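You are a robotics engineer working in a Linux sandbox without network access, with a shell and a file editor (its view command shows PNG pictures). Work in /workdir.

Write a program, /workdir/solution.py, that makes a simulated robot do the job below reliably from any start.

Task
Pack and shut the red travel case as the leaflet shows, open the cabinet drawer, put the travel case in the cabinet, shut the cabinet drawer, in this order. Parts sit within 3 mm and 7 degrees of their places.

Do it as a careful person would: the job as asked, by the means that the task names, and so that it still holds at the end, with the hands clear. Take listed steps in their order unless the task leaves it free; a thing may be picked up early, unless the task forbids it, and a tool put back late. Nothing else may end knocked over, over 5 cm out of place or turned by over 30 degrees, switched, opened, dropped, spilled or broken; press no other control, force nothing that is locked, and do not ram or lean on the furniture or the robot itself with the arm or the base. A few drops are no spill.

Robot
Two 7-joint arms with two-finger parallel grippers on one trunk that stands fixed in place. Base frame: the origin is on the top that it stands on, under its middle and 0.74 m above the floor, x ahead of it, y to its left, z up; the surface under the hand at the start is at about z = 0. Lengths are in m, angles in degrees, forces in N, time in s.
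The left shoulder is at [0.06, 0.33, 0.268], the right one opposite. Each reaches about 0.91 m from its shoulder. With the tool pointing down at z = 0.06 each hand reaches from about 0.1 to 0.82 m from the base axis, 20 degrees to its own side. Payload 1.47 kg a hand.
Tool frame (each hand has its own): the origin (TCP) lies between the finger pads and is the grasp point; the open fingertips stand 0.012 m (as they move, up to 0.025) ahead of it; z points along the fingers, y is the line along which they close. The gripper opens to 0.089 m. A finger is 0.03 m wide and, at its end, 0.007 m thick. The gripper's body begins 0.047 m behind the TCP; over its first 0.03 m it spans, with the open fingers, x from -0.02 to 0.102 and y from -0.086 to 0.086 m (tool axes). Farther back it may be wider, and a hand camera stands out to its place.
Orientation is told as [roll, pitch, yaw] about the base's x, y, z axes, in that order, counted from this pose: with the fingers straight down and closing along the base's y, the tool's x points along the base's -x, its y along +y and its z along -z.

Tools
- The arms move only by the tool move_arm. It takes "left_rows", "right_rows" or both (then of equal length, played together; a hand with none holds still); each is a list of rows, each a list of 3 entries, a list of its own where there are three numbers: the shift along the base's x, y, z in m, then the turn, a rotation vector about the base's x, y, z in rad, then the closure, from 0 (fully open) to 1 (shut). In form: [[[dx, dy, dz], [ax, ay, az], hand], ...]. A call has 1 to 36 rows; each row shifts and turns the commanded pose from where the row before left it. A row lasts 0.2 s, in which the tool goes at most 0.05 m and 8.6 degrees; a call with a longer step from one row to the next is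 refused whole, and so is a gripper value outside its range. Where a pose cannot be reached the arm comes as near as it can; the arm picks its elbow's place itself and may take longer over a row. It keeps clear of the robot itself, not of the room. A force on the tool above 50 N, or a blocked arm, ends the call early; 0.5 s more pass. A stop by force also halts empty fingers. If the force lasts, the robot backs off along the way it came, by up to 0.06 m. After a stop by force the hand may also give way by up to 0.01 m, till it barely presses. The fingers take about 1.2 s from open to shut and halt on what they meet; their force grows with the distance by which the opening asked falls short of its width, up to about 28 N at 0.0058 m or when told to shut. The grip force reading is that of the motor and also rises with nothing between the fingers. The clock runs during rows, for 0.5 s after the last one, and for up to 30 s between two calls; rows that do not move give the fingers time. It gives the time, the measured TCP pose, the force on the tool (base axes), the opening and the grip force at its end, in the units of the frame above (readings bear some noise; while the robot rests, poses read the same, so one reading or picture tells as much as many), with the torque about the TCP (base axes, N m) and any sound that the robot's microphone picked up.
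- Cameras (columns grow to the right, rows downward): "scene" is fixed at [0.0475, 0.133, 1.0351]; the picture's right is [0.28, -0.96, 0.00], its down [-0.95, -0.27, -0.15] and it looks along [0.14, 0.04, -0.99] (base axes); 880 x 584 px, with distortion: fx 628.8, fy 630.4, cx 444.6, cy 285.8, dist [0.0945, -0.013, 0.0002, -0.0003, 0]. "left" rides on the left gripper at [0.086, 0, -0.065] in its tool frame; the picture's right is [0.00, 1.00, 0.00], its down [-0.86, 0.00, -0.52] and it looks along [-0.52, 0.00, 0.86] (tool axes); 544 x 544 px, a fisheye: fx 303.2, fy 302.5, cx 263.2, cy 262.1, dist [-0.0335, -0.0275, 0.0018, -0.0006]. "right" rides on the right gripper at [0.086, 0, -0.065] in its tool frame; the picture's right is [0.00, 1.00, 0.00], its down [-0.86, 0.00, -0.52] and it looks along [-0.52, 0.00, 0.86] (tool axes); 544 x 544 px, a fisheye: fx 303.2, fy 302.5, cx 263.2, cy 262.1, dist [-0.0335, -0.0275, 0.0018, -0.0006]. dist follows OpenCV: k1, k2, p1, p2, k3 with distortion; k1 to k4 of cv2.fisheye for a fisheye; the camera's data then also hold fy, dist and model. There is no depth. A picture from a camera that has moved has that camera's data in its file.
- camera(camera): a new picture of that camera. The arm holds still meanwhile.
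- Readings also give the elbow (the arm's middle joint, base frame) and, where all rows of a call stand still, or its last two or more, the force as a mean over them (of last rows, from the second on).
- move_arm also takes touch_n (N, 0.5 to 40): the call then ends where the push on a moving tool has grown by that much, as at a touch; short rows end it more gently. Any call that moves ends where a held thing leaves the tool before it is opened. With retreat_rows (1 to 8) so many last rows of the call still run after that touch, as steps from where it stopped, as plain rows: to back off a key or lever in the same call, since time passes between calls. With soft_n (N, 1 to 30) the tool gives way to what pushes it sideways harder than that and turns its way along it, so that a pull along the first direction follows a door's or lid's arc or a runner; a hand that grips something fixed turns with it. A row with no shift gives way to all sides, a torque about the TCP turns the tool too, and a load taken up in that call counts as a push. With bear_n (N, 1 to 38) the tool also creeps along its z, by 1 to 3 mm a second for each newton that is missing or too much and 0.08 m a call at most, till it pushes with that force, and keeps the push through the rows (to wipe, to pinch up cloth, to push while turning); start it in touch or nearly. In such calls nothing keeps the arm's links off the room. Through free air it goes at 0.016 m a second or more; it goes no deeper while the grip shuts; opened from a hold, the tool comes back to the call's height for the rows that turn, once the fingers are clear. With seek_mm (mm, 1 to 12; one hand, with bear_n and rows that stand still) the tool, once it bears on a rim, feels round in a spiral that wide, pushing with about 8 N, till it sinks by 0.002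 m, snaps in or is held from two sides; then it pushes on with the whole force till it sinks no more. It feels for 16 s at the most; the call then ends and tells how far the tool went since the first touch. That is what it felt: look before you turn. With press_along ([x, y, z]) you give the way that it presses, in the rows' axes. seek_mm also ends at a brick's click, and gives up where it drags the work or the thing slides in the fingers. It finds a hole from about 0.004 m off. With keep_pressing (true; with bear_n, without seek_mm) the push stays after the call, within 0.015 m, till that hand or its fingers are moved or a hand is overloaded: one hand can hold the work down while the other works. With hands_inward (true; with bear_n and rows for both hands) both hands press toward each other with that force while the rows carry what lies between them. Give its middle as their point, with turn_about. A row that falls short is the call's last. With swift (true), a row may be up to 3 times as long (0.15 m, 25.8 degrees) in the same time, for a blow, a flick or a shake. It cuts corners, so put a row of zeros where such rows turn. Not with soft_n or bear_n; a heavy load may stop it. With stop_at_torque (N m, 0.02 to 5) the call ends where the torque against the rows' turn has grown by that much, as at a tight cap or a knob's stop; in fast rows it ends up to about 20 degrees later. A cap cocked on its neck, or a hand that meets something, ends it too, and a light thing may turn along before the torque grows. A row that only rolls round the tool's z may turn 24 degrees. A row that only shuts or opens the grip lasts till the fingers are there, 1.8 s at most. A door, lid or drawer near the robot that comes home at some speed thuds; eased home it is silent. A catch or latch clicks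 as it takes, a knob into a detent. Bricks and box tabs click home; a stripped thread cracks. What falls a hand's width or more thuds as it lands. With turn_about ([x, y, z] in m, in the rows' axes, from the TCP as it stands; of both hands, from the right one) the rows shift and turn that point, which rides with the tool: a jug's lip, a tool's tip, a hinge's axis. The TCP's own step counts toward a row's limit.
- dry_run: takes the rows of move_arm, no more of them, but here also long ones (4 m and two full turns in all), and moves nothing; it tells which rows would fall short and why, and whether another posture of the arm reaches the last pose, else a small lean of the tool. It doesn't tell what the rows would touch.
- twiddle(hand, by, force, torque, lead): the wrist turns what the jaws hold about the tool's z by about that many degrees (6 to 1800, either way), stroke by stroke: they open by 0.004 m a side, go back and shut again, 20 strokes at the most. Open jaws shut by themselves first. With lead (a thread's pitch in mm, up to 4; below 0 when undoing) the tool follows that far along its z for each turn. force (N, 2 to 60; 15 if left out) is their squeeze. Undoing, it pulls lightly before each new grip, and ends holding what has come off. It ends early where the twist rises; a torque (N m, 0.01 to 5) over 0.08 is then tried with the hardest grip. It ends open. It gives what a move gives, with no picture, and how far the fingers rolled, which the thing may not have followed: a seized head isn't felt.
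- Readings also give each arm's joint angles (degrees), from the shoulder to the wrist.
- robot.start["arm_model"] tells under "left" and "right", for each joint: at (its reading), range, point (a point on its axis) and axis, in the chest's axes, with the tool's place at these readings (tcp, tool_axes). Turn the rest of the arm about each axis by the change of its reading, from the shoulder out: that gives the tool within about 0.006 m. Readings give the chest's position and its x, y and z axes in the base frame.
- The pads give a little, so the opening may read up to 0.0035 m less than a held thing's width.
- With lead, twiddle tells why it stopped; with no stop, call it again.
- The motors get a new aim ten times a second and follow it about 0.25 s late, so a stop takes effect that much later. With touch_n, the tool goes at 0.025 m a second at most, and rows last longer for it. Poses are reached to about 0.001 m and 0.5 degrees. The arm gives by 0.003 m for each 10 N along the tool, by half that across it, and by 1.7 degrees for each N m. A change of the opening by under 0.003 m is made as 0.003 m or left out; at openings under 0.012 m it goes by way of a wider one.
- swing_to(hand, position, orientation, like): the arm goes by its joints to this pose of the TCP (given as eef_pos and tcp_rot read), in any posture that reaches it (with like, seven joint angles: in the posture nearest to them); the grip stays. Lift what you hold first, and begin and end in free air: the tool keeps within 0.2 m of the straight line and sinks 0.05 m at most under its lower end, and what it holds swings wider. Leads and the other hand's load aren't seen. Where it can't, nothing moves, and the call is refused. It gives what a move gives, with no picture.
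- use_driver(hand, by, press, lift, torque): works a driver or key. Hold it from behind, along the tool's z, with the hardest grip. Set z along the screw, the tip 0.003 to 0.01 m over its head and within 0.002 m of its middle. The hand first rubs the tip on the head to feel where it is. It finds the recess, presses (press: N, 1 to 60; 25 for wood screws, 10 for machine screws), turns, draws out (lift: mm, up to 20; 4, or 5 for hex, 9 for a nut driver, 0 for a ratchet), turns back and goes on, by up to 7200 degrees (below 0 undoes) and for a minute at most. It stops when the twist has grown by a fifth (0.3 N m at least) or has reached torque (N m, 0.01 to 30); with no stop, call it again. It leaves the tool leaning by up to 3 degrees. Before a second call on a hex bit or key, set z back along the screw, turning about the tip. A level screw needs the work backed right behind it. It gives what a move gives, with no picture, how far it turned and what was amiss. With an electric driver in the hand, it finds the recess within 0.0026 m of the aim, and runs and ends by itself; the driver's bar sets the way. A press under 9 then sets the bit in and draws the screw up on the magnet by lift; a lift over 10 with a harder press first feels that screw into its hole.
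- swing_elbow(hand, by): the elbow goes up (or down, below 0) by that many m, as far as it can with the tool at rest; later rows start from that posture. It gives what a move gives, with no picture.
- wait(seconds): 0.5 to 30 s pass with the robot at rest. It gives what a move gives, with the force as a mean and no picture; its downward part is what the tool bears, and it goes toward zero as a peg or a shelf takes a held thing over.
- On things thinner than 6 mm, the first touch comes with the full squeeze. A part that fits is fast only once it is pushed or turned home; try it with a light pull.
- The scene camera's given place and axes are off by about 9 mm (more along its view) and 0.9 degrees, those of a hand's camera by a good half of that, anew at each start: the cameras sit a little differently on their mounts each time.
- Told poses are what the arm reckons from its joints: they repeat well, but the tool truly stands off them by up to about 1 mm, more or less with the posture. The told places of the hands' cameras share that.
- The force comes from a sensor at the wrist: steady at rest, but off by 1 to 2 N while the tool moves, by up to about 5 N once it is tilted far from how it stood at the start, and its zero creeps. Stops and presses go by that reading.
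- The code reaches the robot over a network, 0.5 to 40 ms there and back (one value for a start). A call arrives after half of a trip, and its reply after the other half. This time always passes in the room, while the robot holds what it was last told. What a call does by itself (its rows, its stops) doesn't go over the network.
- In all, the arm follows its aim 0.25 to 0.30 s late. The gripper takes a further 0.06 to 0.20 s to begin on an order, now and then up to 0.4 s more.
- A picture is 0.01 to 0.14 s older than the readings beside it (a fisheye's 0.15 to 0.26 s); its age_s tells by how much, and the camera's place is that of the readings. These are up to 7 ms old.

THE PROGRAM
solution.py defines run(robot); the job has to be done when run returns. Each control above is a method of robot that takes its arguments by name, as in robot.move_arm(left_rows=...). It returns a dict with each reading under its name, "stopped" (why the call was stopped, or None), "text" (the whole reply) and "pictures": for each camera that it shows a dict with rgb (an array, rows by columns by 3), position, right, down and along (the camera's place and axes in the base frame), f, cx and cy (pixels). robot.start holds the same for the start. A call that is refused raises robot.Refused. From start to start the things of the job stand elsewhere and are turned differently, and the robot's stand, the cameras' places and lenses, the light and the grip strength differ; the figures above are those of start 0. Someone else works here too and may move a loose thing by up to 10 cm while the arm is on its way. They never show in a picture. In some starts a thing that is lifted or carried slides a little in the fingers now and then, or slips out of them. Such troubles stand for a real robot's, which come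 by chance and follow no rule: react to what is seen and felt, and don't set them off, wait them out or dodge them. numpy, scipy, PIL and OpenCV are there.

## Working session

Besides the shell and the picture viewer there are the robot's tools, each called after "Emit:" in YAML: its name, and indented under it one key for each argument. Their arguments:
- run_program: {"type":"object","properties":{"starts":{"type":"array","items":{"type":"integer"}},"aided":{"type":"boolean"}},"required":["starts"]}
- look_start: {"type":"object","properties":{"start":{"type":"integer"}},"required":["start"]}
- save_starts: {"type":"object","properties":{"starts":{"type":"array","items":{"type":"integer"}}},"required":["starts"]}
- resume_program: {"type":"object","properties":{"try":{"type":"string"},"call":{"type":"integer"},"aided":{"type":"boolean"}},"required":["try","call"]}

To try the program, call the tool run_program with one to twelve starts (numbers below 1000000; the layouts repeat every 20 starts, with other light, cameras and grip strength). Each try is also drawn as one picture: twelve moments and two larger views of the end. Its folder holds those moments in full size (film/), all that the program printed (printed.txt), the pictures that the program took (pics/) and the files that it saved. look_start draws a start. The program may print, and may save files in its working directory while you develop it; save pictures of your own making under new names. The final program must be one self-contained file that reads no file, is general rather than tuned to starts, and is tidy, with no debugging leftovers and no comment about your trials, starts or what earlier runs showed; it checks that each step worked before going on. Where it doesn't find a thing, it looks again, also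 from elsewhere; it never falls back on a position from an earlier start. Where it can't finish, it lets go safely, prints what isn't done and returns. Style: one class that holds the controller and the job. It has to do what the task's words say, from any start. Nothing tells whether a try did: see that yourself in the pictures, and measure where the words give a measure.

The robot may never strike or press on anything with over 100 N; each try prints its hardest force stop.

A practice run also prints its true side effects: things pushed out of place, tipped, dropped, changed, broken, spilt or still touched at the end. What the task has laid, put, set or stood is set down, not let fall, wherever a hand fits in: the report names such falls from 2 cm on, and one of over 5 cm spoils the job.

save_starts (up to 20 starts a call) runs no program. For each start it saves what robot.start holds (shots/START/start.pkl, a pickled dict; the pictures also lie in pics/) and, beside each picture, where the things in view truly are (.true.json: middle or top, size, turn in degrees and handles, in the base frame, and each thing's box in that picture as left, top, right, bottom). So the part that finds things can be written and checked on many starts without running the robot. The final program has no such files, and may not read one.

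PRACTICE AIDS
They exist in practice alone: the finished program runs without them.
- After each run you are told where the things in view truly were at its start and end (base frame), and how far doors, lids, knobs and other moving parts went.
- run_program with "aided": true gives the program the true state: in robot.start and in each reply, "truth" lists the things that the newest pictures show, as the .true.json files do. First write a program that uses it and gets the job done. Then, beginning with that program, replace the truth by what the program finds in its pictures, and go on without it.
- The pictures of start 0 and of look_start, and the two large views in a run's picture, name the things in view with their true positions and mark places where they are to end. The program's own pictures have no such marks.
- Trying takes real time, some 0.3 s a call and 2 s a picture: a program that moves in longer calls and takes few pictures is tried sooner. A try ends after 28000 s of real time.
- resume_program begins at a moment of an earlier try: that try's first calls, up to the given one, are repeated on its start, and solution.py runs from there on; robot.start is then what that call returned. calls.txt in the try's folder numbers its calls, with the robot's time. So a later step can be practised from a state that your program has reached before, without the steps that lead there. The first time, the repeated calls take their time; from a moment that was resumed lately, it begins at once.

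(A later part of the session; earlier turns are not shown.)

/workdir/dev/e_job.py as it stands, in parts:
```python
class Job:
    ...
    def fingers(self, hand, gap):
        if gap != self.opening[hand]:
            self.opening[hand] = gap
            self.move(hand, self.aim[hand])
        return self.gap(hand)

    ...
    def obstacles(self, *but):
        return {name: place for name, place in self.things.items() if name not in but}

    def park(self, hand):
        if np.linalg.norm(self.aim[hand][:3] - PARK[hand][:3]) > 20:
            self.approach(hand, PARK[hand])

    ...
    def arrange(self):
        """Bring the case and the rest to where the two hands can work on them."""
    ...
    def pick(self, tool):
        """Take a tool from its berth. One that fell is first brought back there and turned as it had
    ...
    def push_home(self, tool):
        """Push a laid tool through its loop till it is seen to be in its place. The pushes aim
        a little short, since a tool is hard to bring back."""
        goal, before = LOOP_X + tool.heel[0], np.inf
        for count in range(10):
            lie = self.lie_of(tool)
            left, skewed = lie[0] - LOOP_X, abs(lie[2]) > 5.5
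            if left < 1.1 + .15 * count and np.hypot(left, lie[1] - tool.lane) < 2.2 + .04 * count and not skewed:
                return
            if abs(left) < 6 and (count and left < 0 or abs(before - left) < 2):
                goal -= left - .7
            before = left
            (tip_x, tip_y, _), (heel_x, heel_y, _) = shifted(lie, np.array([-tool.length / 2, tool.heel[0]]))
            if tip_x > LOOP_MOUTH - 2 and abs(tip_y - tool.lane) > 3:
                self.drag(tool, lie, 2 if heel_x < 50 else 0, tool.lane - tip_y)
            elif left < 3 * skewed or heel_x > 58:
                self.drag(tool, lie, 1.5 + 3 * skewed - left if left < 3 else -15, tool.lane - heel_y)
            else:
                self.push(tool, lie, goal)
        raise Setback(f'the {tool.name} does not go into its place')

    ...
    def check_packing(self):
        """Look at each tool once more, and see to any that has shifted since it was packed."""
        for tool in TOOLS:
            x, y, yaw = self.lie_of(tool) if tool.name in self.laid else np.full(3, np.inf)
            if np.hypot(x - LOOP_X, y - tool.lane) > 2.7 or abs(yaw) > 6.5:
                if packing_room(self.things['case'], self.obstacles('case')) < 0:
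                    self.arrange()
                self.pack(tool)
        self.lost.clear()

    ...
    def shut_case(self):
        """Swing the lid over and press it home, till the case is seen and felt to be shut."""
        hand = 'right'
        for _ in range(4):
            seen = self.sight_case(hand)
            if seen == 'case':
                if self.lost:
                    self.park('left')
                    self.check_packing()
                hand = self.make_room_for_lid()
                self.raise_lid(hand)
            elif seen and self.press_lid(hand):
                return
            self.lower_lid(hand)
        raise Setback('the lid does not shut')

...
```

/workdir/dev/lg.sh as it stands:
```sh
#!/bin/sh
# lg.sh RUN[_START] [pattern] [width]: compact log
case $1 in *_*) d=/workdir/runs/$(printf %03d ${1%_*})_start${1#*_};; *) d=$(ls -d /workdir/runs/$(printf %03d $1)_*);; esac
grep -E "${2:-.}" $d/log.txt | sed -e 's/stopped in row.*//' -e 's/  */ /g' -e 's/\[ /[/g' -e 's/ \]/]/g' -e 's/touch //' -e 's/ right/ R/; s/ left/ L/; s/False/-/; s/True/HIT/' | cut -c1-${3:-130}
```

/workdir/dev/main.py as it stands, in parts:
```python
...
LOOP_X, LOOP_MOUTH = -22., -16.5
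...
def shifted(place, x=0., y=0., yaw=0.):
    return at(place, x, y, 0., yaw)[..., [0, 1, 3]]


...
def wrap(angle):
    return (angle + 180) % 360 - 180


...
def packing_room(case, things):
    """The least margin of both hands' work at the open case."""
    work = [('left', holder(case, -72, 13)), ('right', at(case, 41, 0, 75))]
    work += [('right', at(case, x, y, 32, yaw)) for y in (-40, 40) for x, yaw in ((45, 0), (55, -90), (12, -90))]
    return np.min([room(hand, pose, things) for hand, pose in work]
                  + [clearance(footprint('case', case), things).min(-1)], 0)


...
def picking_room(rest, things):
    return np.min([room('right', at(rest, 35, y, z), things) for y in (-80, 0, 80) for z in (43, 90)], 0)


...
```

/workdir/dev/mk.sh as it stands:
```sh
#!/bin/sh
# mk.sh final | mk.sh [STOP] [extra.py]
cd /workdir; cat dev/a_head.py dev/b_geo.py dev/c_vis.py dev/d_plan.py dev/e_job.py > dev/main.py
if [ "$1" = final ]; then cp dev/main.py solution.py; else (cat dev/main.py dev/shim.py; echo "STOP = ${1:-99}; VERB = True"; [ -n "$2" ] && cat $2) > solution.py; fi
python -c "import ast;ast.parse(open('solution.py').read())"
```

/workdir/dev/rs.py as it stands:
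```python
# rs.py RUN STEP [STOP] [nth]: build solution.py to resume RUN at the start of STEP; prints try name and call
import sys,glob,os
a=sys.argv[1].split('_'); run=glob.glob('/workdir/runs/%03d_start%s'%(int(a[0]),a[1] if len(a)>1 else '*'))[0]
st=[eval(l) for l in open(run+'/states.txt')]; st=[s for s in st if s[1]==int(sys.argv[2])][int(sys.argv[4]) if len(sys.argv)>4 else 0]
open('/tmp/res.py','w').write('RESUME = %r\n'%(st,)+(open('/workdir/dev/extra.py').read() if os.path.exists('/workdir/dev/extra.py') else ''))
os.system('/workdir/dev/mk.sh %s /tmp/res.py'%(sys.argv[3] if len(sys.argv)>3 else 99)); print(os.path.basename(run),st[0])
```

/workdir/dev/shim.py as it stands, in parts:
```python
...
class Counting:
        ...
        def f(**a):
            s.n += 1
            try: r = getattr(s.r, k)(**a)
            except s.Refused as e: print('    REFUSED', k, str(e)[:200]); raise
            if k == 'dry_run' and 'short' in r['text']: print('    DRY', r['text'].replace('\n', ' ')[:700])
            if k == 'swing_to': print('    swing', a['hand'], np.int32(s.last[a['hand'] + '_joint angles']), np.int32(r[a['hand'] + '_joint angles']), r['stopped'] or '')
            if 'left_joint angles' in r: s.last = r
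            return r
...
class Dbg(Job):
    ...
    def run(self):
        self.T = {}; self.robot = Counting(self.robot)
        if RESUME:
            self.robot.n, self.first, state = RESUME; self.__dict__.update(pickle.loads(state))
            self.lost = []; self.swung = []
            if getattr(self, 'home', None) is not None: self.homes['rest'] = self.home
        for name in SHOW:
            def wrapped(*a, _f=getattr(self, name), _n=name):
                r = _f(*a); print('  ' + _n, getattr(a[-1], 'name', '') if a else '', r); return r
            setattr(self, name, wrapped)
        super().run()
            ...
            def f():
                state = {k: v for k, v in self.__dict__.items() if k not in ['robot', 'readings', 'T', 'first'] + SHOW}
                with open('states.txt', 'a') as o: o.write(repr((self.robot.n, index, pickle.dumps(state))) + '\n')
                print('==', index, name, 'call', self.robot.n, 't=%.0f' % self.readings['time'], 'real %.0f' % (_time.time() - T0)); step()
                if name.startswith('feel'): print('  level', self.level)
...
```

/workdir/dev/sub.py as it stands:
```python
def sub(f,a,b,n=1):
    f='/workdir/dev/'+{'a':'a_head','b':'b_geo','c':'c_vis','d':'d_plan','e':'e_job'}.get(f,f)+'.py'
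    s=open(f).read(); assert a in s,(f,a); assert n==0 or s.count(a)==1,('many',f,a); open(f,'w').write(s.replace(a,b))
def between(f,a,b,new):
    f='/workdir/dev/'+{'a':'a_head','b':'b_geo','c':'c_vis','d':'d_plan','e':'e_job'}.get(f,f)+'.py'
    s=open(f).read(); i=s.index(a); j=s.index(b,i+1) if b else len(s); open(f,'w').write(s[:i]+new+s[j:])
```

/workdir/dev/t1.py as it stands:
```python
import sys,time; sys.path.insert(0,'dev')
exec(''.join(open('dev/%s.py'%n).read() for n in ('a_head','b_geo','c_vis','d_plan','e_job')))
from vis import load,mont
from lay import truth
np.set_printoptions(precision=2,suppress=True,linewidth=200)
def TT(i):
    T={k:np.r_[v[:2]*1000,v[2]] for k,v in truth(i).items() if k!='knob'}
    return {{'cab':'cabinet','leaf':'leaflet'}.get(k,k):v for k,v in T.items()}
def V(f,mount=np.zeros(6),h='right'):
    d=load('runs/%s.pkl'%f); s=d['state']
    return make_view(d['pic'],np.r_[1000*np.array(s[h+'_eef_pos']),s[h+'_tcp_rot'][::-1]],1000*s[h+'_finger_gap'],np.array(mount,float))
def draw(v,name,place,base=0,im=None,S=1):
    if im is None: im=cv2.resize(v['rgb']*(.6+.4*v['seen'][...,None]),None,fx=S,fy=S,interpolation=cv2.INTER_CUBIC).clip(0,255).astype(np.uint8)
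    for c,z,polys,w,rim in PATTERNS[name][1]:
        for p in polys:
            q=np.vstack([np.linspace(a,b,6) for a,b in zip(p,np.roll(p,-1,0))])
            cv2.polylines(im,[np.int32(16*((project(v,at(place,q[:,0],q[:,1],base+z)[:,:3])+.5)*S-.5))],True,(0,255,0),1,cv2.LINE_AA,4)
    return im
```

```bash
cd /workdir && dev/lg.sh 74_65 "." 190 | sed -n '/== 12/,/== 13/p' | grep -v "match case\|fit case"; echo; dev/lg.sh 83_84 "." 190 | sed -n '/== 12/,/== 13/p' | grep -v "match case\|fit case"
```

```text
== 12 shut the case call 497 t=712 real 454
 pic 62 R [366.5 26.9 141. 129.7 18. -0.2] j [49 10 7 120 -22 57 120] t=715
 sight_case case
 make_room_for_lid R
 pic 63 R [376. 14.9 81.4 129.7 18. -0.2] j [48 15 6 123 -26 48 123] t=725
 R - [392.9 -113.7 36.2 -50.3 54. 0.] off [-0. -0.2 0.8] F [-0.4 0. 0.1] gap 12.7 
 closed R [392.9 -113.7 36.2 -50.3 54. 0.] gap 2.4 grip 18.8 F [-0.5 0.2 0.2]
 R - [343.5 -54.8 57.3 -50.7 -46.5 0.1] off [1.1 -1.7 1.6] F [-1.1 -0.3 -0.5] gap 2.4 
shut the case: the R arm stopped: out of reach
== 12 shut the case call 517 t=750 real 490
 swing R [175 -70 -71 117 -78 141 -19] [68 0 0 123 -40 84 -47] 
 MOVED caset [-5 -10 0] 1; pushk [-9 -10 0] -4; pickb [-6 -10 0] -6; filep [-5 -8 0] -2; clipf [-4 -10 0] 1; twees [-5 -10 0] 1; clipt [-5 -10 0] 1
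 pic 64 R [426.2 -79. 141.5 -70.9 18.2 0.1] j [52 0 -25 133 25 46 -99] t=760
 sight_case case
 make_room_for_lid R
 pic 65 R [430.3 -100.7 81.2 -70.7 18.2 0.1] j [49 8 -24 135 34 40 -110] t=769
 R - [389.3 -123.1 35.3 -48.9 53.9 -0.3] off [-0.7 0.6 -0.1] F [-0.7 0.2 0.7] gap 12.7 
 closed R [389.5 -123.3 35.5 -49. 53.9 -0.3] gap 2.4 grip 19.0 F [-0.2 0.1 0.4]
 R - [337.9 -63.8 55.5 -49. -47.8 -0.1] off [-0.3 0.6 -0.2] F [-0.1 0.1 -0.6] gap 2.4 
 R - [381.9 -64.4 60.7 -138.8 -0.1 -0.1] off [-0.2 -1. -1.3] F [-0.4 -0.1 0.1] gap 80.4 
 R - [368.2 -48.8 48.6 -138.8 -0.1 -0.1] off [-0.3 -1. -0.3] F [-0.1 0.5 -0.2] gap 57.6 ['heard: click'] 
 MOVED caset [4 -2 0] 2; pushk [-56 65 9] 10; pickb [-34 42 9] 16; filep [-13 17 9] 8; clipf [3 -1 0] 2; twees [3 -1 0] 2; clipt [3 -2 0] 2
 pic 66 R [354.1 -72.5 141.1 -139. 18. -0.3] j [58 -18 -18 157 -13 23 9] t=814
 match shut case [395.6 -22.6 -136.9] d [-2. 4. 2.] 0.90
 sight_case shut case
 closed R [354.1 -72.5 141.1 -139. 18. -0.3] gap 0.0 grip 18.3 F [-0.2 -0.3 -0.4]
 R - [390.6 -17.2 54.7 -136.9 -0.1 0.] off [0.5 -0.5 -1.2] F [0. -0.1 -0.1] gap 0.0 
 R HIT [390.2 -17.1 51.4 -136.9 -0.1 0.] off [0.1 -0.4 4.5] F [-0.8 -0.4 1.] gap 0.0 
 press_lid HIT
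== 13 clear the drawer's way call 561 t=826 real 538

== 12 shut the case call 613 t=813 real 589
 pic 70 R [244.6 139.3 141. 100.1 18.2 -0.1] j [60 24 14 97 -14 75 159] t=817
 sight_case case
 pic 71 R [256.9 17.2 81.4 -101.9 17.9 0.4] j [91 -5 -31 157 13 10 -31] t=849
 R - [270. 39.9 33.8 -89.9 -0.1 0.2] off [-0.4 -0.3 -0.2] F [0.1 -0.3 -0.2] gap 25.8 
 closed R [270.1 39.9 34.1 -89.9 0. 0.3] gap 6.8 grip 28.0 F [0.1 -0.5 0.9] j [91 14 -30 138 14 29 -40]
 R HIT [288.3 59.9 34.1 0.1 -0.1 0.4] off [0.3 -0.1 2.1] F [0.5 0. 0.3] gap 6.8 
 MOVED caset [8 -46 0] 90; pushk [-88 8 0] 90; pickb [-71 -11 0] 90; filep [-57 -27 0] 90; clipf [-30 -52 0] 90; twees [-14 -68 0] 90; clipt [4 -85 0] 90
 pic 72 R [307.7 39.1 81.4 -20. 17.7 -0.2] j [65 13 -15 126 26 50 -129] t=869
 make_room_for_lid L
 pic 73 L [190.7 79.8 81.4 161.7 18.3 -0.3] j [41 -33 38 175 10 22 48] t=893
 L - [320.1 99.5 38.2 -90.1 -37.7 0.] off [0.2 0.9 0.6] F [0.5 0.3 1.9] gap 12.9 
 closed L [320.2 99.4 38.2 -90.1 -37.7 0.] gap 2.3 grip 24.8 F [0.8 0.1 1.9] j [20 0 10 158 90 31 36]
 L - [320.1 28.3 47.7 -90.4 64.5 -0.5] off [0.1 1. 0.1] F [-2.2 3.1 -2.2] gap 2.3 
 L - [286.1 56.1 62.1 -179.9 0.3 -0.1] off [-0.2 0.3 0.1] F [1.2 0.5 0.2] gap 79.4 
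 L - [286.4 33.5 55.6 180. 0.3 -0.1] off [0.1 0.7 0.6] F [0.9 0.5 0.3] gap 48.6 ['heard: click'] 
 MOVED pushk [0 -92 9] 2; pickb [0 -55 9] -1; filep [0 -26 9] -4
 pic 74 L [193.6 65. 141.5 159.9 18.4 -0.2] j [51 -40 22 169 0 37 50] t=946
 match shut case [251.3 31.8 0.1] d [-0. 2. 0.] 0.73
 sight_case shut case
 closed L [193.6 65.1 141.4 159.9 18.4 -0.2] gap 0.0 grip 20.7 F [0.5 0.7 0.9] j [51 -40 23 169 0 36 50]
 L - [251.7 24.2 56.1 179.8 0.2 -0.4] off [0.4 0.4 0.2] F [1.2 0.4 0.6] gap 0.0 
 L HIT [251.8 24.2 51.4 179.8 0.2 -0.4] off [0.5 0.4 4.5] F [1. 0.5 0.9] gap 0.0 
 press_lid HIT
== 13 clear the drawer's way call 685 t=958 real 675
```

```bash
cd /workdir && python - <<'E'
exec(open('dev/sub.py').read())
sub('e',"""                if self.lost:
                    self.park('left')
                    self.check_packing()
""","""                if self.lost or self.swung:
                    self.check_packing()
""")
sub('e',"""since it was packed.\"\"\"
""","""since it was packed.\"\"\"
        self.park('left')
""")
sub('e',"tool.lane) > 2.7 or abs(yaw) > 6.5:","tool.lane) > 2.5 or abs(yaw) > 6:")
sub('e',"left, skewed = lie[0] - LOOP_X, abs(lie[2]) > 5.5","left, skewed = lie[0] - LOOP_X, abs(lie[2]) > 4.6")
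sub('e',"if left < 1.1 + .15 * count and np.hypot(left, lie[1] - tool.lane) < 2.2 + .04 * count and not skewed:","if left < 1.1 + .15 * count and np.hypot(left, lie[1] - tool.lane) < 1.85 + .07 * count and not skewed:")
sub('shim',"self.lost = []; self.swung = []","self.__dict__.setdefault('swung', [])")
E
grep -a "^(5[01]" runs/074_start65/states.txt | cut -c1-12; python dev/rs.py 74_65 12 13 1
```

```text
(517, 12, b'
074_start65 517
```

```bash
cd /workdir && cat > dev/extra.py <<'E'
_s0=Dbg.steps
def steps(self):
    self.swung=[np.zeros(3)]; return _s0(self)
Dbg.steps=steps
E
python dev/rs.py 74_65 12 13 1; rm dev/extra.py
```

```text
074_start65 517
```

Emit:
resume_program:
  try: "074_start65"
  call: 517
  aided: true

```text
start 65: the program ran to its end; ended at 1040 s after 204 calls; force stops 0; side effects: none; picture: runs/084_start65/film.png
truly, at the start (base frame, m): travel case middle [0.358, -0.07, 0.007], turned 7.0 degrees; knurled cuticle pusher middle [0.301, -0.208, 0.02], turned -91.0 degrees; brass ear pick middle [0.397, -0.21, 0.02], turned -91.0 degrees; pocket nail file middle [0.333, -0.208, 0.02], turned -91.0 degrees; fingernail clipper middle [0.269, -0.207, 0.021], turned -91.0 degrees; slant tweezers middle [0.429, -0.21, 0.021], turned -91.0 degrees; toenail clipper middle [0.365, -0.209, 0.022], turned -91.0 degrees; cabinet drawer middle [0.425, 0.261, 0.034], slid to 0.0 (shut 0.0, open 0.135); one drawer cabinet middle [0.454, 0.26, 0.046], turned -93.0 degrees; tool rest middle [0.349, -0.209, 0.009], turned -91.0 degrees; manicure leaflet middle [0.656, -0.149, 0.133], turned -100.0 degrees; toenail clipper elastic middle [0.338, -0.088, 0.008], slid to -0.0 (shut 0.0, open 0.004); slant tweezers elastic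 middle [0.336, -0.072, 0.007], slid to -0.0 (shut 0.0, open 0.004); knurled cuticle pusher elastic middle [0.326, 0.001, 0.009], slid to -0.0 (shut 0.0, open 0.004); fingernail clipper elastic middle [0.334, -0.056, 0.007], slid to -0.0 (shut 0.0, open 0.004); travel case lid middle [0.35, -0.013, 0.004], turned to 180.0 degrees (shut 0.0, open 180.0)
truly, at the end (base frame, m): travel case middle [0.394, -0.022, 0.007], turned -138.0 degrees; knurled cuticle pusher middle [0.398, 0.005, 0.018], turned -134.0 degrees; cabinet drawer middle [0.425, 0.261, 0.034], slid to 0.0 (shut 0.0, open 0.135); travel case lid middle [0.394, -0.022, 0.023], turned to -0.0 degrees (shut 0.0, open 180.0); knurled cuticle pusher elastic middle [0.4, 0.005, 0.018], slid to 0.0003 (shut 0.0, open 0.004); tool rest middle [0.35, -0.189, 0.009], turned -110.0 degrees; manicure leaflet middle [0.656, -0.149, 0.133], turned -100.0 degrees; one drawer cabinet middle [0.454, 0.26, 0.046], turned -93.0 degrees
truly, parts that move: cabinet drawer slides from 0 (shut) to 135 (open) mm: 0 at the start, 0 to 0 on the way, 0 at the end; toenail clipper elastic slides from 0 (shut) to 4 (open) mm: -0 at the start, -0 to 0.4 on the way, 0.3 at the end; slant tweezers elastic slides from 0 (shut) to 4 (open) mm: -0 at the start, -0 to 0.5 on the way, 0.4 at the end; knurled cuticle pusher elastic slides from 0 (shut) to 4 (open) mm: -0 at the start, -0 to 0.5 on the way, 0.3 at the end; fingernail clipper elastic slides from 0 (shut) to 4 (open) mm: -0 at the start, -0 to 0.4 on the way, 0.3 at the end; travel case lid turns from 0 (shut) to 180 (open) degrees: 180 at the start, 0 to 180 on the way, -0 at the end; brass ear pick elastic slides from 0 (shut) to 4 (open) mm: 0.3 at the start, 0.2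 to 0.3 on the way, 0.3 at the end; pocket nail file elastic slides from 0 (shut) to 4 (open) mm: 0.2 at the start, 0.2 to 0.3 on the way, 0.3 at the end
Done.
```

```bash
cd /workdir && dev/lg.sh 84 "lie|drag|sight|make|press|^[a-z]|swing" 120
```

```text
 swing R [175 -70 -71 117 -78 141 -19] [68 0 0 123 -40 84 -48] 
 sight_case case
 true lie [-17.2 43.9 -4.]
 lie_of cuticle pusher [-17.2 44.2 -4.5]
 true lie [-17.2 43.9 -4.]
 lie_of cuticle pusher [-17.2 44.2 -4.5]
 true lie [-18.7 45.2 -4.]
 lie_of cuticle pusher [-18.8 44.9 -4.]
 true lie [-20.8 45.8 -3.]
 lie_of cuticle pusher [-21.2 45.7 -3.5]
 true lie [-24.6 29.2 -8.]
 lie_of ear pick [-25.2 28.7 -7.5]
 true lie [-24.6 29.2 -8.]
 lie_of ear pick [-25.2 28.7 -7.5]
 drag None
 true lie [-18.3 29. -3.]
 lie_of ear pick [-18.8 29.6 -2.5]
 true lie [-21.8 29.4 -2.]
 lie_of ear pick [-22.4 29.6 -2.]
 true lie [-25.5 11.4 -3.]
 lie_of nail file [-25.6 11.9 -2.5]
 true lie [-25.5 11.4 -3.]
 lie_of nail file [-25.6 11.9 -2.5]
 drag None
 true lie [-22.1 12.8 -1.]
 lie_of nail file [-22. 12.7 -2.]
 true lie [-20.6 -13.4 0.]
 lie_of fingernail clipper [-20.8 -12.7 0.]
 true lie [-20.5 -46. 1.]
 lie_of toenail clipper [-21.2 -46.1 0.]
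 true lie [-21.4 -28.3 1.]
 lie_of tweezers [-22.4 -28. 0.]
 make_room_for_lid R
 sight_case shut case
 press_lid HIT
```

```bash
cd /workdir && cat > dev/t24.py <<'E'
exec(open('/workdir/dev/t1.py').read())
import pickle,glob
for r in sys.argv[1:]:
  o=[]
  for d in sorted(glob.glob('/workdir/runs/%03d_start*'%int(r))):
    m=[]
    for l in open(d+'/states.txt'):
        n,i,s=eval(l)
        if 5<=i<=11:
            t=pickle.loads(s)['things']; ob=lambda *b:{k:v for k,v in t.items() if k not in b}
            m.append([packing_room(t['case'],ob('case')),packing_room(t['case'],ob('case','rest')),picking_room(t['rest'],ob('rest','case')),60-abs(wrap(t['case'][2]+90))])
    o.append('%s:%s'%(d.split('start')[1],np.int32(np.min(m,0))))
  print(' '.join(o))
E
python dev/t24.py 74 80 83
```

```text
60:[37 42 21  9] 61:[18 18 22  9] 62:[26 26 27  9] 63:[36 43 44 10] 64:[28 28 44 50] 65:[17 17 30  9] 66:[28 39  8  8] 67:[22 22 25 38] 68:[20 20 22 20] 69:[ 9 14 35 51] 70:[23 23 34 38] 71:[26 35 31 38]
72:[32 32  7 11] 73:[33 33 24  6] 74:[31 41 44  9] 75:[21 21 25 10] 77:[16 16 31  9] 78:[16 16 40 10] 79:[25 25 26 45] 80:[22 22 23 28] 83:[31 31 44 10] 85:[19 19 28  9] 86:[30 39 12  6] 88:[28 28 19 17]
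100:[20 20 24 28] 103:[31 36 44  9] 105:[16 16 38  9] 108:[20 20 22 20] 81:[18 18 24 10] 82:[37 37 26  8] 84:[21 21 44 59] 87:[21 21 25 38] 89:[23 23 23 39] 90:[22 22 38 37] 91:[26 26 24 29] 96:[17 17 23 27]
```

```bash
cd /workdir && python - <<'E'
exec(open('dev/sub.py').read())
sub('e',"""                if packing_room(self.things['case'], self.obstacles('case')) < 0:
                    self.arrange()
""","")
sub('e',"""        self.park('left')
        if tool.name not in self.laid:
            self.pick(tool)
""","""        self.park('left')
        case, rest, fixed = self.things['case'], self.things['rest'], self.obstacles('case', 'rest')
        if min(packing_room(case, fixed), picking_room(rest, fixed)) < -3 or abs(wrap(case[2] + 90)) > 65:
            self.arrange()
        if tool.name not in self.laid:
            self.pick(tool)
""")
sub('e',"""        if self.lost:
            self.fingers(hand, 0)
""","""        if self.lost:
            print('The shut case has fallen; the tools in it cannot be checked again.')
            self.fingers(hand, 0)
""")
E
cat > dev/x_belief.py <<'E'
# shifts the program's belief, as if someone had moved the thing while the arm was on its way
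import random
_ap=Dbg.approach
def approach(self, hand, plans, but=(), cost=0., pace=45.):
    if not hasattr(self,'rng'):
        self.rng=random.Random(int(abs(self.robot.start['pictures']['scene']['rgb'].sum())));
    return _ap(self, hand, plans, but, cost, pace)
Dbg.approach=approach
_st=Dbg.steps
def steps(self):
    rng=random.Random(int(self.robot.start['pictures']['scene']['rgb'].sum()))
    chosen=set(rng.sample([1,2,3,4,5,6,8,10,11,12,13,14,15,16,17],6))
    def w(i,name,f):
        def g():
            if i in chosen:
                chosen.discard(i)
                k=rng.choice({1:['case'],2:['case','rest'],3:['case'],4:['case'],11:['case'],12:['case'],13:['shut case','cabinet'],14:['cabinet'],15:['shut case'],16:['cabinet'],17:['rest']}.get(i,['case','rest']))
                a=rng.uniform(0,6.28); r=rng.uniform(30,100); d=np.array([r*np.cos(a),r*np.sin(a),rng.uniform(-15,15)])
                if k=='cabinet':
                    out=self.out(); self.things['drawer']=shifted(self.things[k]+d,0,-out)
                self.things[k]=self.things[k]+d; print('belief',i,k,d)
            f()
        return name,g
    return [w(i,*s) for i,s in enumerate(_st(self))]
Dbg.steps=steps
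E
dev/mk.sh 99 dev/x_belief.py
```

```text
(no output)
```

Emit:
run_program:
  starts: [110,111,112,113,114,115]
  aided: true

```text
start 110: the program ran to its end; ended at 187 s after 126 calls; force stops 0; side effects: none; picture: runs/085_start110/film.png
truly, at the start (base frame, m): travel case middle [0.414, -0.084, 0.007], turned 6.0 degrees; knurled cuticle pusher middle [0.348, -0.182, 0.02], turned -95.0 degrees; brass ear pick middle [0.444, -0.191, 0.02], turned -95.0 degrees; pocket nail file middle [0.38, -0.185, 0.02], turned -95.0 degrees; fingernail clipper middle [0.317, -0.179, 0.021], turned -95.0 degrees; slant tweezers middle [0.476, -0.194, 0.021], turned -95.0 degrees; toenail clipper middle [0.412, -0.188, 0.022], turned -95.0 degrees; cabinet drawer middle [0.378, 0.232, 0.034], slid to 0.0 (shut 0.0, open 0.135); one drawer cabinet middle [0.407, 0.232, 0.046], turned -90.0 degrees; knurled cuticle pusher elastic middle [0.384, -0.012, 0.009], slid to -0.0 (shut 0.0, open 0.004); manicure leaflet middle [0.632, -0.146, 0.133], turned -92.0 degrees; travel case lid middle [0.408, -0.026, 0.004], turned to 180.0 degrees (shut 0.0, open 180.0); brass ear pick elastic middle [0.386, -0.029, 0.009], slid to -0.0 (shut 0.0, open 0.004); tool rest middle [0.396, -0.186, 0.009], turned -95.0 degrees; pocket nail file elastic middle [0.388, -0.045, 0.009], slid to -0.0 (shut 0.0, open 0.004); fingernail clipper elastic middle [0.39, -0.069, 0.007], slid to -0.0 (shut 0.0, open 0.004)
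truly, at the end (base frame, m): travel case middle [0.162, -0.053, 0.007], turned -110.0 degrees; knurled cuticle pusher middle [0.348, -0.182, 0.02], turned -95.0 degrees; brass ear pick middle [0.444, -0.191, 0.02], turned -95.0 degrees; pocket nail file middle [0.38, -0.185, 0.02], turned -95.0 degrees; fingernail clipper middle [0.317, -0.179, 0.021], turned -95.0 degrees; slant tweezers middle [0.476, -0.194, 0.021], turned -95.0 degrees; toenail clipper middle [0.412, -0.188, 0.022], turned -95.0 degrees; cabinet drawer middle [0.378, 0.232, 0.034], slid to 0.0 (shut 0.0, open 0.135); one drawer cabinet middle [0.407, 0.232, 0.046], turned -90.0 degrees; tool rest middle [0.396, -0.186, 0.009], turned -95.0 degrees; manicure leaflet middle [0.632, -0.146, 0.133], turned -92.0 degrees; knurled cuticle pusher elastic middle [0.24, -0.057, 0.009], slid to -0.0 (shut 0.0, open 0.004); travel case lid middle [0.217, -0.072, 0.004], turned to 180.0 degrees (shut 0.0, open 180.0); brass ear pick elastic middle [0.224, -0.052, 0.009], slid to -0.0 (shut 0.0, open 0.004)
truly, parts that move: cabinet drawer slides from 0 (shut) to 135 (open) mm: 0 at the start, 0 to 0 on the way, 0 at the end; knurled cuticle pusher elastic slides from 0 (shut) to 4 (open) mm: -0 at the start, -0 to -0 on the way, -0 at the end; travel case lid turns from 0 (shut) to 180 (open) degrees: 180 at the start, 180 to 181 on the way, 180 at the end; brass ear pick elastic slides from 0 (shut) to 4 (open) mm: -0 at the start, -0 to -0 on the way, -0 at the end; pocket nail file elastic slides from 0 (shut) to 4 (open) mm: -0 at the start, -0 to -0 on the way, -0 at the end; fingernail clipper elastic slides from 0 (shut) to 4 (open) mm: -0 at the start, -0 to -0 on the way, -0 at the end; toenail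 clipper elastic slides from 0 (shut) to 4 (open) mm: -0 at the start, -0 to -0 on the way, -0 at the end; slant tweezers elastic slides from 0 (shut) to 4 (open) mm: -0 at the start, -0 to -0 on the way, -0 at the end
belief 1 case [49.9 86.4 -2.7]
belief 3 case [ 20.1 -77.9 -11.8]
feel the height of the case: the right arm stopped: out of reach
feel the height of the case: the right arm stopped: out of reach
feel the height of the case: the right arm stopped: out of reach
feel the height of the case: the right arm stopped: out of reach
feel the height of the case: the right arm stopped: out of reach
feel the height of the case: the right arm stopped: out of reach
Not done: feel the height of the case, calibrate the left hand's camera, pack the cuticle pusher, pack the ear pick, pack the nail file, pack the fingernail clipper, pack the toenail clipper, pack the tweezers, check the packing, shut the case, clear the drawer's way, open the drawer, put the case in the drawer, shut the drawer, tidy up

start 111: the program ran to its end; ended at 1420 s after 961 calls; force stops 0; side effects: none; picture: runs/085_start111/film.png
truly, at the start (base frame, m): travel case middle [0.321, -0.062, 0.007], turned -41.0 degrees; knurled cuticle pusher middle [0.181, -0.222, 0.02], turned -96.0 degrees; brass ear pick middle [0.276, -0.232, 0.02], turned -96.0 degrees; pocket nail file middle [0.213, -0.225, 0.02], turned -96.0 degrees; fingernail clipper middle [0.149, -0.219, 0.021], turned -96.0 degrees; slant tweezers middle [0.308, -0.235, 0.021], turned -96.0 degrees; toenail clipper middle [0.244, -0.228, 0.022], turned -96.0 degrees; cabinet drawer middle [0.384, 0.248, 0.034], slid to 0.0 (shut 0.0, open 0.135); one drawer cabinet middle [0.411, 0.256,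 0.046], turned -73.0 degrees; manicure leaflet middle [0.581, -0.174, 0.133], turned -79.0 degrees; knurled cuticle pusher elastic middle [0.353, 0.009, 0.009], slid to -0.0 (shut 0.0, open 0.004); brass ear pick elastic middle [0.342, -0.004, 0.009], slid to -0.0 (shut 0.0, open 0.004); travel case lid middle [0.359, -0.018, 0.004], turned to 180.0 degrees (shut 0.0, open 180.0); pocket nail file elastic middle [0.332, -0.016, 0.009], slid to -0.0 (shut 0.0, open 0.004); toenail clipper elastic middle [0.294, -0.059, 0.008], slid to -0.0 (shut 0.0, open 0.004); fingernail clipper elastic middle [0.316, -0.035, 0.007], slid to -0.0 (shut 0.0, open 0.004)
truly, at the end (base frame, m): travel case middle [0.382, 0.247, 0.03], turned -72.0 degrees; cabinet drawer middle [0.384, 0.248, 0.034], slid to 0.0 (shut 0.0, open 0.135)
truly, parts that move: cabinet drawer slides from 0 (shut) to 135 (open) mm: 0 at the start, 0 to 134.9 on the way, 0 at the end; knurled cuticle pusher elastic slides from 0 (shut) to 4 (open) mm: -0 at the start, -0 to 0.3 on the way, 0.3 at the end; brass ear pick elastic slides from 0 (shut) to 4 (open) mm: -0 at the start, -0 to 0.3 on the way, 0.3 at the end; travel case lid turns from 0 (shut) to 180 (open) degrees: 180 at the start, -0 to 181 on the way, -0 at the end; pocket nail file elastic slides from 0 (shut) to 4 (open) mm: -0 at the start, -0 to 0.3 on the way, 0.3 at the end; toenail clipper elastic slides from 0 (shut) to 4 (open) mm: -0 at the start, -0 to 0.4 on the way, 0.3 at the end; fingernail clipper elastic slides from 0 (shut) to 4 (open) mm: -0 at the start, -0 to 0.5 on the way, 0.4 at the end; slant tweezers elastic slides from 0 (shut) to 4 (open) mm: -0 at the start, -0 to 0.5 on the way, 0.4 at the end
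belief 1 case [23.  37.   3.2]
belief 5 case [-59.6  60.8   9. ]
pack the cuticle pusher: the cuticle pusher is not in the hand as it should be
pack the cuticle pusher: the cuticle pusher is not in the hand as it should be
pack the cuticle pusher: the cuticle pusher is not in the hand as it should be
pack the cuticle pusher: the right arm stopped: stopped in row 19 (right hand): the held thing left the tool; the commanded pose is now the measured one
belief 6 rest [ -5.5 -91.1 -10.6]
belief 10 rest [ 41.8 -34.1  14.7]
belief 12 case [-89.3  31.6  -7.5]
belief 13 shut case [ 65.7 -22.7   6.3]
Done.

start 112: the program ran to its end; ended at 437 s after 296 calls; force stops 0; side effects: none; picture: runs/085_start112/film.png
truly, at the start (base frame, m): travel case middle [0.395, -0.098, 0.007], turned -122.0 degrees; knurled cuticle pusher middle [0.308, -0.299, 0.02], turned -82.0 degrees; brass ear pick middle [0.403, -0.286, 0.02], turned -82.0 degrees; pocket nail file middle [0.34, -0.294, 0.02], turned -82.0 degrees; fingernail clipper middle [0.276, -0.303, 0.021], turned -82.0 degrees; slant tweezers middle [0.435, -0.281, 0.021], turned -82.0 degrees; toenail clipper middle [0.372, -0.29, 0.022], turned -82.0 degrees; cabinet drawer middle [0.427, 0.239, 0.034], slid to 0.0 (shut 0.0, open 0.135); one drawer cabinet middle [0.452, 0.225, 0.046], turned -119.0 degrees; toenail clipper elastic middle [0.394, -0.071, 0.008], slid to -0.0 (shut 0.0, open 0.004); slant tweezers elastic middle [0.408, -0.08, 0.007], slid to -0.0 (shut 0.0, open 0.004); fingernail clipper elastic middle [0.421, -0.088, 0.007], slid to -0.0 (shut 0.0, open 0.004); pocket nail file elastic middle [0.442, -0.101, 0.009], slid to -0.0 (shut 0.0, open 0.004); travel case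 lid middle [0.445, -0.128, 0.004], turned to 180.0 degrees (shut 0.0, open 180.0); manicure leaflet middle [0.609, -0.163, 0.133], turned -92.0 degrees; brass ear pick elastic middle [0.456, -0.109, 0.009], slid to -0.0 (shut 0.0, open 0.004)
truly, at the end (base frame, m): travel case middle [0.348, -0.121, 0.007], turned -135.0 degrees; knurled cuticle pusher middle [0.307, -0.299, 0.02], turned -82.0 degrees; brass ear pick middle [0.405, -0.285, 0.02], turned -82.0 degrees; pocket nail file middle [0.342, -0.294, 0.02], turned -82.0 degrees; fingernail clipper middle [0.279, -0.303, 0.021], turned -82.0 degrees; slant tweezers middle [0.437, -0.281, 0.021], turned -82.0 degrees; toenail clipper middle [0.374, -0.29, 0.022], turned -82.0 degrees; cabinet drawer middle [0.427, 0.239, 0.034], slid to 0.0 (shut 0.0, open 0.135); one drawer cabinet middle [0.452, 0.225, 0.046], turned -119.0 degrees; tool rest middle [0.358, -0.292, 0.009], turned -82.0 degrees; travel case lid middle [0.389, -0.161, 0.004], turned to 180.0 degrees (shut 0.0, open 180.0); knurled cuticle pusher elastic middle [0.416, -0.157, 0.009], slid to -0.0 (shut 0.0, open 0.004); brass ear pick elastic middle [0.404, -0.146, 0.009], slid to -0.0 (shut 0.0, open 0.004); pocket nail file elastic middle [0.392, -0.134, 0.009], slid to -0.0 (shut 0.0, open 0.004); manicure leaflet middle [0.609, -0.163, 0.133], turned -92.0 degrees; fingernail clipper elastic middle [0.375, -0.117, 0.007], slid to -0.0 (shut 0.0, open 0.004)
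truly, parts that move: cabinet drawer slides from 0 (shut) to 135 (open) mm: 0 at the start, 0 to 0 on the way, 0 at the end; toenail clipper elastic slides from 0 (shut) to 4 (open) mm: -0 at the start, -0 to -0 on the way, -0 at the end; slant tweezers elastic slides from 0 (shut) to 4 (open) mm: -0 at the start, -0 to -0 on the way, -0 at the end; fingernail clipper elastic slides from 0 (shut) to 4 (open) mm: -0 at the start, -0 to -0 on the way, -0 at the end; pocket nail file elastic slides from 0 (shut) to 4 (open) mm: -0 at the start, -0 to -0 on the way, -0 at the end; travel case lid turns from 0 (shut) to 180 (open) degrees: 180 at the start, 179.8 to 181 on the way, 180 at the end; brass ear pick elastic slides from 0 (shut) to 4 (open) mm: -0 at the start, -0 to -0 on the way, -0 at the end; knurled cuticle pusher elastic slides from 0 (shut) to 4 (open) mm: -0 at the start, -0 to -0 on the way, -0 at the end
belief 3 case [ 29.8 -21.   -9.6]
feel the height of the case: a surface is not where it seems
feel the height of the case: a surface is not where it seems
feel the height of the case: a surface is not where it seems
feel the height of the case: a surface is not where it seems
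belief 4 case [ 15.7 -42.3   4.8]
belief 5 case [-33.  -20.9  -6.4]
pack the cuticle pusher: the cuticle pusher is not in the hand as it should be
pack the cuticle pusher: the cuticle pusher is not in the hand as it should be
pack the cuticle pusher: the cuticle pusher is not in the hand as it should be
pack the cuticle pusher: the cuticle pusher is not in the hand as it should be
pack the cuticle pusher: the cuticle pusher is not in the hand as it should be
pack the cuticle pusher: the cuticle pusher is not in the hand as it should be
Not done: pack the cuticle pusher, pack the ear pick, pack the nail file, pack the fingernail clipper, pack the toenail clipper, pack the tweezers, check the packing, shut the case, clear the drawer's way, open the drawer, put the case in the drawer, shut the drawer, tidy up

start 113: the program ran to its end; ended at 524 s after 347 calls; force stops 0; side effects: none; picture: runs/085_start113/film.png
truly, at the start (base frame, m): travel case middle [0.217, -0.016, 0.007], turned 0.0 degrees; knurled cuticle pusher middle [0.36, -0.211, 0.02], turned -95.0 degrees; brass ear pick middle [0.456, -0.22, 0.02], turned -95.0 degrees; pocket nail file middle [0.392, -0.214, 0.02], turned -95.0 degrees; fingernail clipper middle [0.328, -0.208, 0.021], turned -95.0 degrees; slant tweezers middle [0.488, -0.222, 0.021], turned -95.0 degrees; toenail clipper middle [0.424, -0.217, 0.022], turned -95.0 degrees; cabinet drawer middle [0.388, 0.283, 0.034], slid to 0.0 (shut 0.0, open 0.135); one drawer cabinet middle [0.416, 0.288, 0.046], turned -80.0 degrees; manicure leaflet middle [0.643, -0.111, 0.133], turned -95.0 degrees; tool rest middle [0.408, -0.215, 0.009], turned -95.0 degrees; travel case lid middle [0.217, 0.042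, 0.004], turned to 180.0 degrees (shut 0.0, open 180.0); knurled cuticle pusher elastic middle [0.195, 0.058, 0.009], slid to -0.0 (shut 0.0, open 0.004); brass ear pick elastic middle [0.195, 0.042, 0.009], slid to -0.0 (shut 0.0, open 0.004); pocket nail file elastic middle [0.195, 0.025, 0.009], slid to -0.0 (shut 0.0, open 0.004); fingernail clipper elastic middle [0.195, 0.001, 0.007], slid to -0.0 (shut 0.0, open 0.004)
truly, at the end (base frame, m): travel case middle [0.33, 0.0, 0.007], turned -139.0 degrees; knurled cuticle pusher middle [0.394, -0.043, 0.009], turned -141.0 degrees; brass ear pick middle [0.454, -0.22, 0.02], turned -95.0 degrees; pocket nail file middle [0.391, -0.213, 0.02], turned -95.0 degrees; fingernail clipper middle [0.328, -0.207, 0.021], turned -95.0 degrees; slant tweezers middle [0.487, -0.222, 0.021], turned -95.0 degrees; toenail clipper middle [0.423, -0.216, 0.022], turned -95.0 degrees; cabinet drawer middle [0.388, 0.283, 0.034], slid to 0.0 (shut 0.0, open 0.135); one drawer cabinet middle [0.416, 0.288, 0.046], turned -80.0 degrees; tool rest middle [0.407, -0.215, 0.009], turned -95.0 degrees; manicure leaflet middle [0.643, -0.111, 0.133], turned -95.0 degrees; knurled cuticle pusher elastic middle [0.395, -0.042, 0.009], slid to 0.0003 (shut 0.0, open 0.004); travel case lid middle [0.368, -0.044, 0.004], turned to 180.0 degrees (shut 0.0, open 180.0); brass ear pick elastic middle [0.385, -0.03, 0.009], slid to -0.0 (shut 0.0, open 0.004); toenail clipper elastic middle [0.337, 0.026, 0.008], slid to -0.0 (shut 0.0, open 0.004); pocket nail file elastic middle [0.374, -0.017, 0.009], slid to -0.0 (shut 0.0, open 0.004)
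truly, parts that move: cabinet drawer slides from 0 (shut) to 135 (open) mm: 0 at the start, 0 to 0 on the way, 0 at the end; travel case lid turns from 0 (shut) to 180 (open) degrees: 180 at the start, 180 to 181 on the way, 180 at the end; knurled cuticle pusher elastic slides from 0 (shut) to 4 (open) mm: -0 at the start, -0 to 0.3 on the way, 0.3 at the end; brass ear pick elastic slides from 0 (shut) to 4 (open) mm: -0 at the start, -0 to -0 on the way, -0 at the end; pocket nail file elastic slides from 0 (shut) to 4 (open) mm: -0 at the start, -0 to -0 on the way, -0 at the end; fingernail clipper elastic slides from 0 (shut) to 4 (open) mm: -0 at the start, -0 to -0 on the way, -0 at the end; toenail clipper elastic slides from 0 (shut) to 4 (open) mm: -0 at the start, -0 to -0 on the way, -0 at the end; slant tweezers elastic slides from 0 (shut) to 4 (open) mm: -0 at the start, -0 to -0 on the way, -0 at the end
belief 1 case [ 48.4 -39.7  -4. ]
belief 2 case [-63.7 -32.8   3.4]
belief 6 case [-58.8   5.    4.9]
pack the ear pick: the ear pick is not in the hand as it should be
pack the ear pick: the ear pick is not in the hand as it should be
pack the ear pick: the ear pick is not in the hand as it should be
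pack the ear pick: the ear pick is not in the hand as it should be
pack the ear pick: the ear pick is not in the hand as it should be
pack the ear pick: the ear pick is not in the hand as it should be
Not done: pack the ear pick, pack the nail file, pack the fingernail clipper, pack the toenail clipper, pack the tweezers, check the packing, shut the case, clear the drawer's way, open the drawer, put the case in the drawer, shut the drawer, tidy up

start 114: the program ran to its end; ended at 1352 s after 895 calls; force stops 0; side effects: none; picture: runs/085_start114/film.png
truly, at the start (base frame, m): travel case middle [0.437, -0.074, 0.007], turned 136.0 degrees; knurled cuticle pusher middle [0.399, -0.261, 0.02], turned -126.0 degrees; brass ear pick middle [0.477, -0.317, 0.02], turned -126.0 degrees; pocket nail file middle [0.425, -0.28, 0.02], turned -126.0 degrees; fingernail clipper middle [0.374, -0.242, 0.021], turned -126.0 degrees; slant tweezers middle [0.503, -0.336, 0.021], turned -126.0 degrees; toenail clipper middle [0.451, -0.298, 0.022], turned -126.0 degrees; cabinet drawer middle [0.41, 0.275, 0.034], slid to 0.0 (shut 0.0, open 0.135); one drawer cabinet middle [0.439, 0.273, 0.046], turned -94.0 degrees; knurled cuticle pusher elastic middle [0.401, -0.143, 0.009], slid to -0.0 (shut 0.0, open 0.004); brass ear pick elastic middle [0.412, -0.131, 0.009], slid to -0.0 (shut 0.0, open 0.004); pocket nail file elastic middle [0.424, -0.119, 0.009], slid to -0.0 (shut 0.0, open 0.004); travel case lid middle [0.397, -0.116, 0.004], turned to 180.0 degrees (shut 0.0, open 180.0); fingernail clipper elastic middle [0.441, -0.102, 0.007], slid to -0.0 (shut 0.0, open 0.004); tool rest middle [0.438, -0.289, 0.009], turned -126.0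 degrees; slant tweezers elastic middle [0.452, -0.09, 0.007], slid to -0.0 (shut 0.0, open 0.004)
truly, at the end (base frame, m): travel case middle [0.407, 0.277, 0.03], turned -94.0 degrees; cabinet drawer middle [0.41, 0.276, 0.034], slid to -0.0 (shut 0.0, open 0.135)
truly, parts that move: cabinet drawer slides from 0 (shut) to 135 (open) mm: 0 at the start, 0 to 135 on the way, -0 at the end; knurled cuticle pusher elastic slides from 0 (shut) to 4 (open) mm: -0 at the start, -0 to 0.3 on the way, 0.3 at the end; brass ear pick elastic slides from 0 (shut) to 4 (open) mm: -0 at the start, -0 to 0.3 on the way, 0.3 at the end; pocket nail file elastic slides from 0 (shut) to 4 (open) mm: -0 at the start, -0 to 0.3 on the way, 0.3 at the end; travel case lid turns from 0 (shut) to 180 (open) degrees: 180 at the start, -0 to 181 on the way, -0 at the end; fingernail clipper elastic slides from 0 (shut) to 4 (open) mm: -0 at the start, -0 to 0.4 on the way, 0.2 at the end; slant tweezers elastic slides from 0 (shut) to 4 (open) mm: -0 at the start, -0 to 0.4 on the way, 0.4 at the end; toenail clipper elastic slides from 0 (shut) to 4 (open) mm: -0 at the start, -0 to 0.5 on the way, 0.4 at the end
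belief 2 rest [ 45.9 -46.7   3.8]
belief 13 cabinet [-22.4 -67.1  10.8]
belief 14 cabinet [-22.8  39.9  -5. ]
belief 15 shut case [-44.7 -48.9  -6.7]
belief 16 cabinet [51.4 26.9 13.7]
belief 17 rest [-73.8  35.1   4.2]
Done.

start 115: the program ran to its end; ended at 1128 s after 744 calls; force stops 0; side effects: none; picture: runs/085_start115/film.png
truly, at the start (base frame, m): travel case middle [0.253, -0.006, 0.007], turned -152.0 degrees; knurled cuticle pusher middle [0.147, -0.209, 0.02], turned -72.0 degrees; brass ear pick middle [0.238, -0.178, 0.02], turned -72.0 degrees; pocket nail file middle [0.177, -0.199, 0.02], turned -72.0 degrees; fingernail clipper middle [0.116, -0.219, 0.021], turned -72.0 degrees; slant tweezers middle [0.268, -0.168, 0.021], turned -72.0 degrees; toenail clipper middle [0.208, -0.189, 0.022], turned -72.0 degrees; cabinet drawer middle [0.413, 0.275, 0.034], slid to 0.0 (shut 0.0, open 0.135); manicure leaflet middle [0.572, -0.166, 0.133], turned -96.0 degrees; knurled cuticle pusher elastic middle [0.307, -0.061, 0.009], slid to -0.0 (shut 0.0, open 0.004); brass ear pick elastic middle [0.299, -0.047, 0.009], slid to -0.0 (shut 0.0, open 0.004); one drawer cabinet middle [0.439, 0.287, 0.046], turned -65.0 degrees; pocket nail file elastic middle [0.291, -0.032, 0.009], slid to -0.0 (shut 0.0, open 0.004); travel case lid middle [0.279, -0.057, 0.004], turned to 180.0 degrees (shut 0.0, open 180.0); fingernail clipper elastic middle [0.28, -0.01, 0.007], slid to -0.0 (shut 0.0, open 0.004); slant tweezers elastic middle [0.272, 0.004, 0.007], slid to -0.0 (shut 0.0, open 0.004)
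truly, at the end (base frame, m): cabinet drawer middle [0.412, 0.274, 0.034], slid to 0.0011 (shut 0.0, open 0.135)
truly, parts that move: cabinet drawer slides from 0 (shut) to 135 (open) mm: 0 at the start, 0 to 135 on the way, 1.1 at the end; knurled cuticle pusher elastic slides from 0 (shut) to 4 (open) mm: -0 at the start, -0 to 0.3 on the way, 0.3 at the end; brass ear pick elastic slides from 0 (shut) to 4 (open) mm: -0 at the start, -0 to 0.3 on the way, 0.3 at the end; pocket nail file elastic slides from 0 (shut) to 4 (open) mm: -0 at the start, -0 to 1.9 on the way, 0.3 at the end; travel case lid turns from 0 (shut) to 180 (open) degrees: 180 at the start, -0 to 181 on the way, -0 at the end; fingernail clipper elastic slides from 0 (shut) to 4 (open) mm: -0 at the start, -0 to 0.5 on the way, 0.5 at the end; slant tweezers elastic slides from 0 (shut) to 4 (open) mm: -0 at the start, -0 to 0.5 on the way, 0.5 at the end; toenail clipper elastic slides from 0 (shut) to 4 (open) mm: -0 at the start, -0 to 0.6 on the way, 0.5 at the end
belief 1 case [-5.6 65.7  3.5]
belief 2 case [-49.6 -20.5 -10.2]
belief 5 rest [ 32.  -83.9   3.4]
belief 10 case [ 11.8 -81.7   4.1]
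belief 13 cabinet [ 54.3  -1.8 -10.3]
belief 16 cabinet [-26.8 -20.   -8.8]
Done.
```

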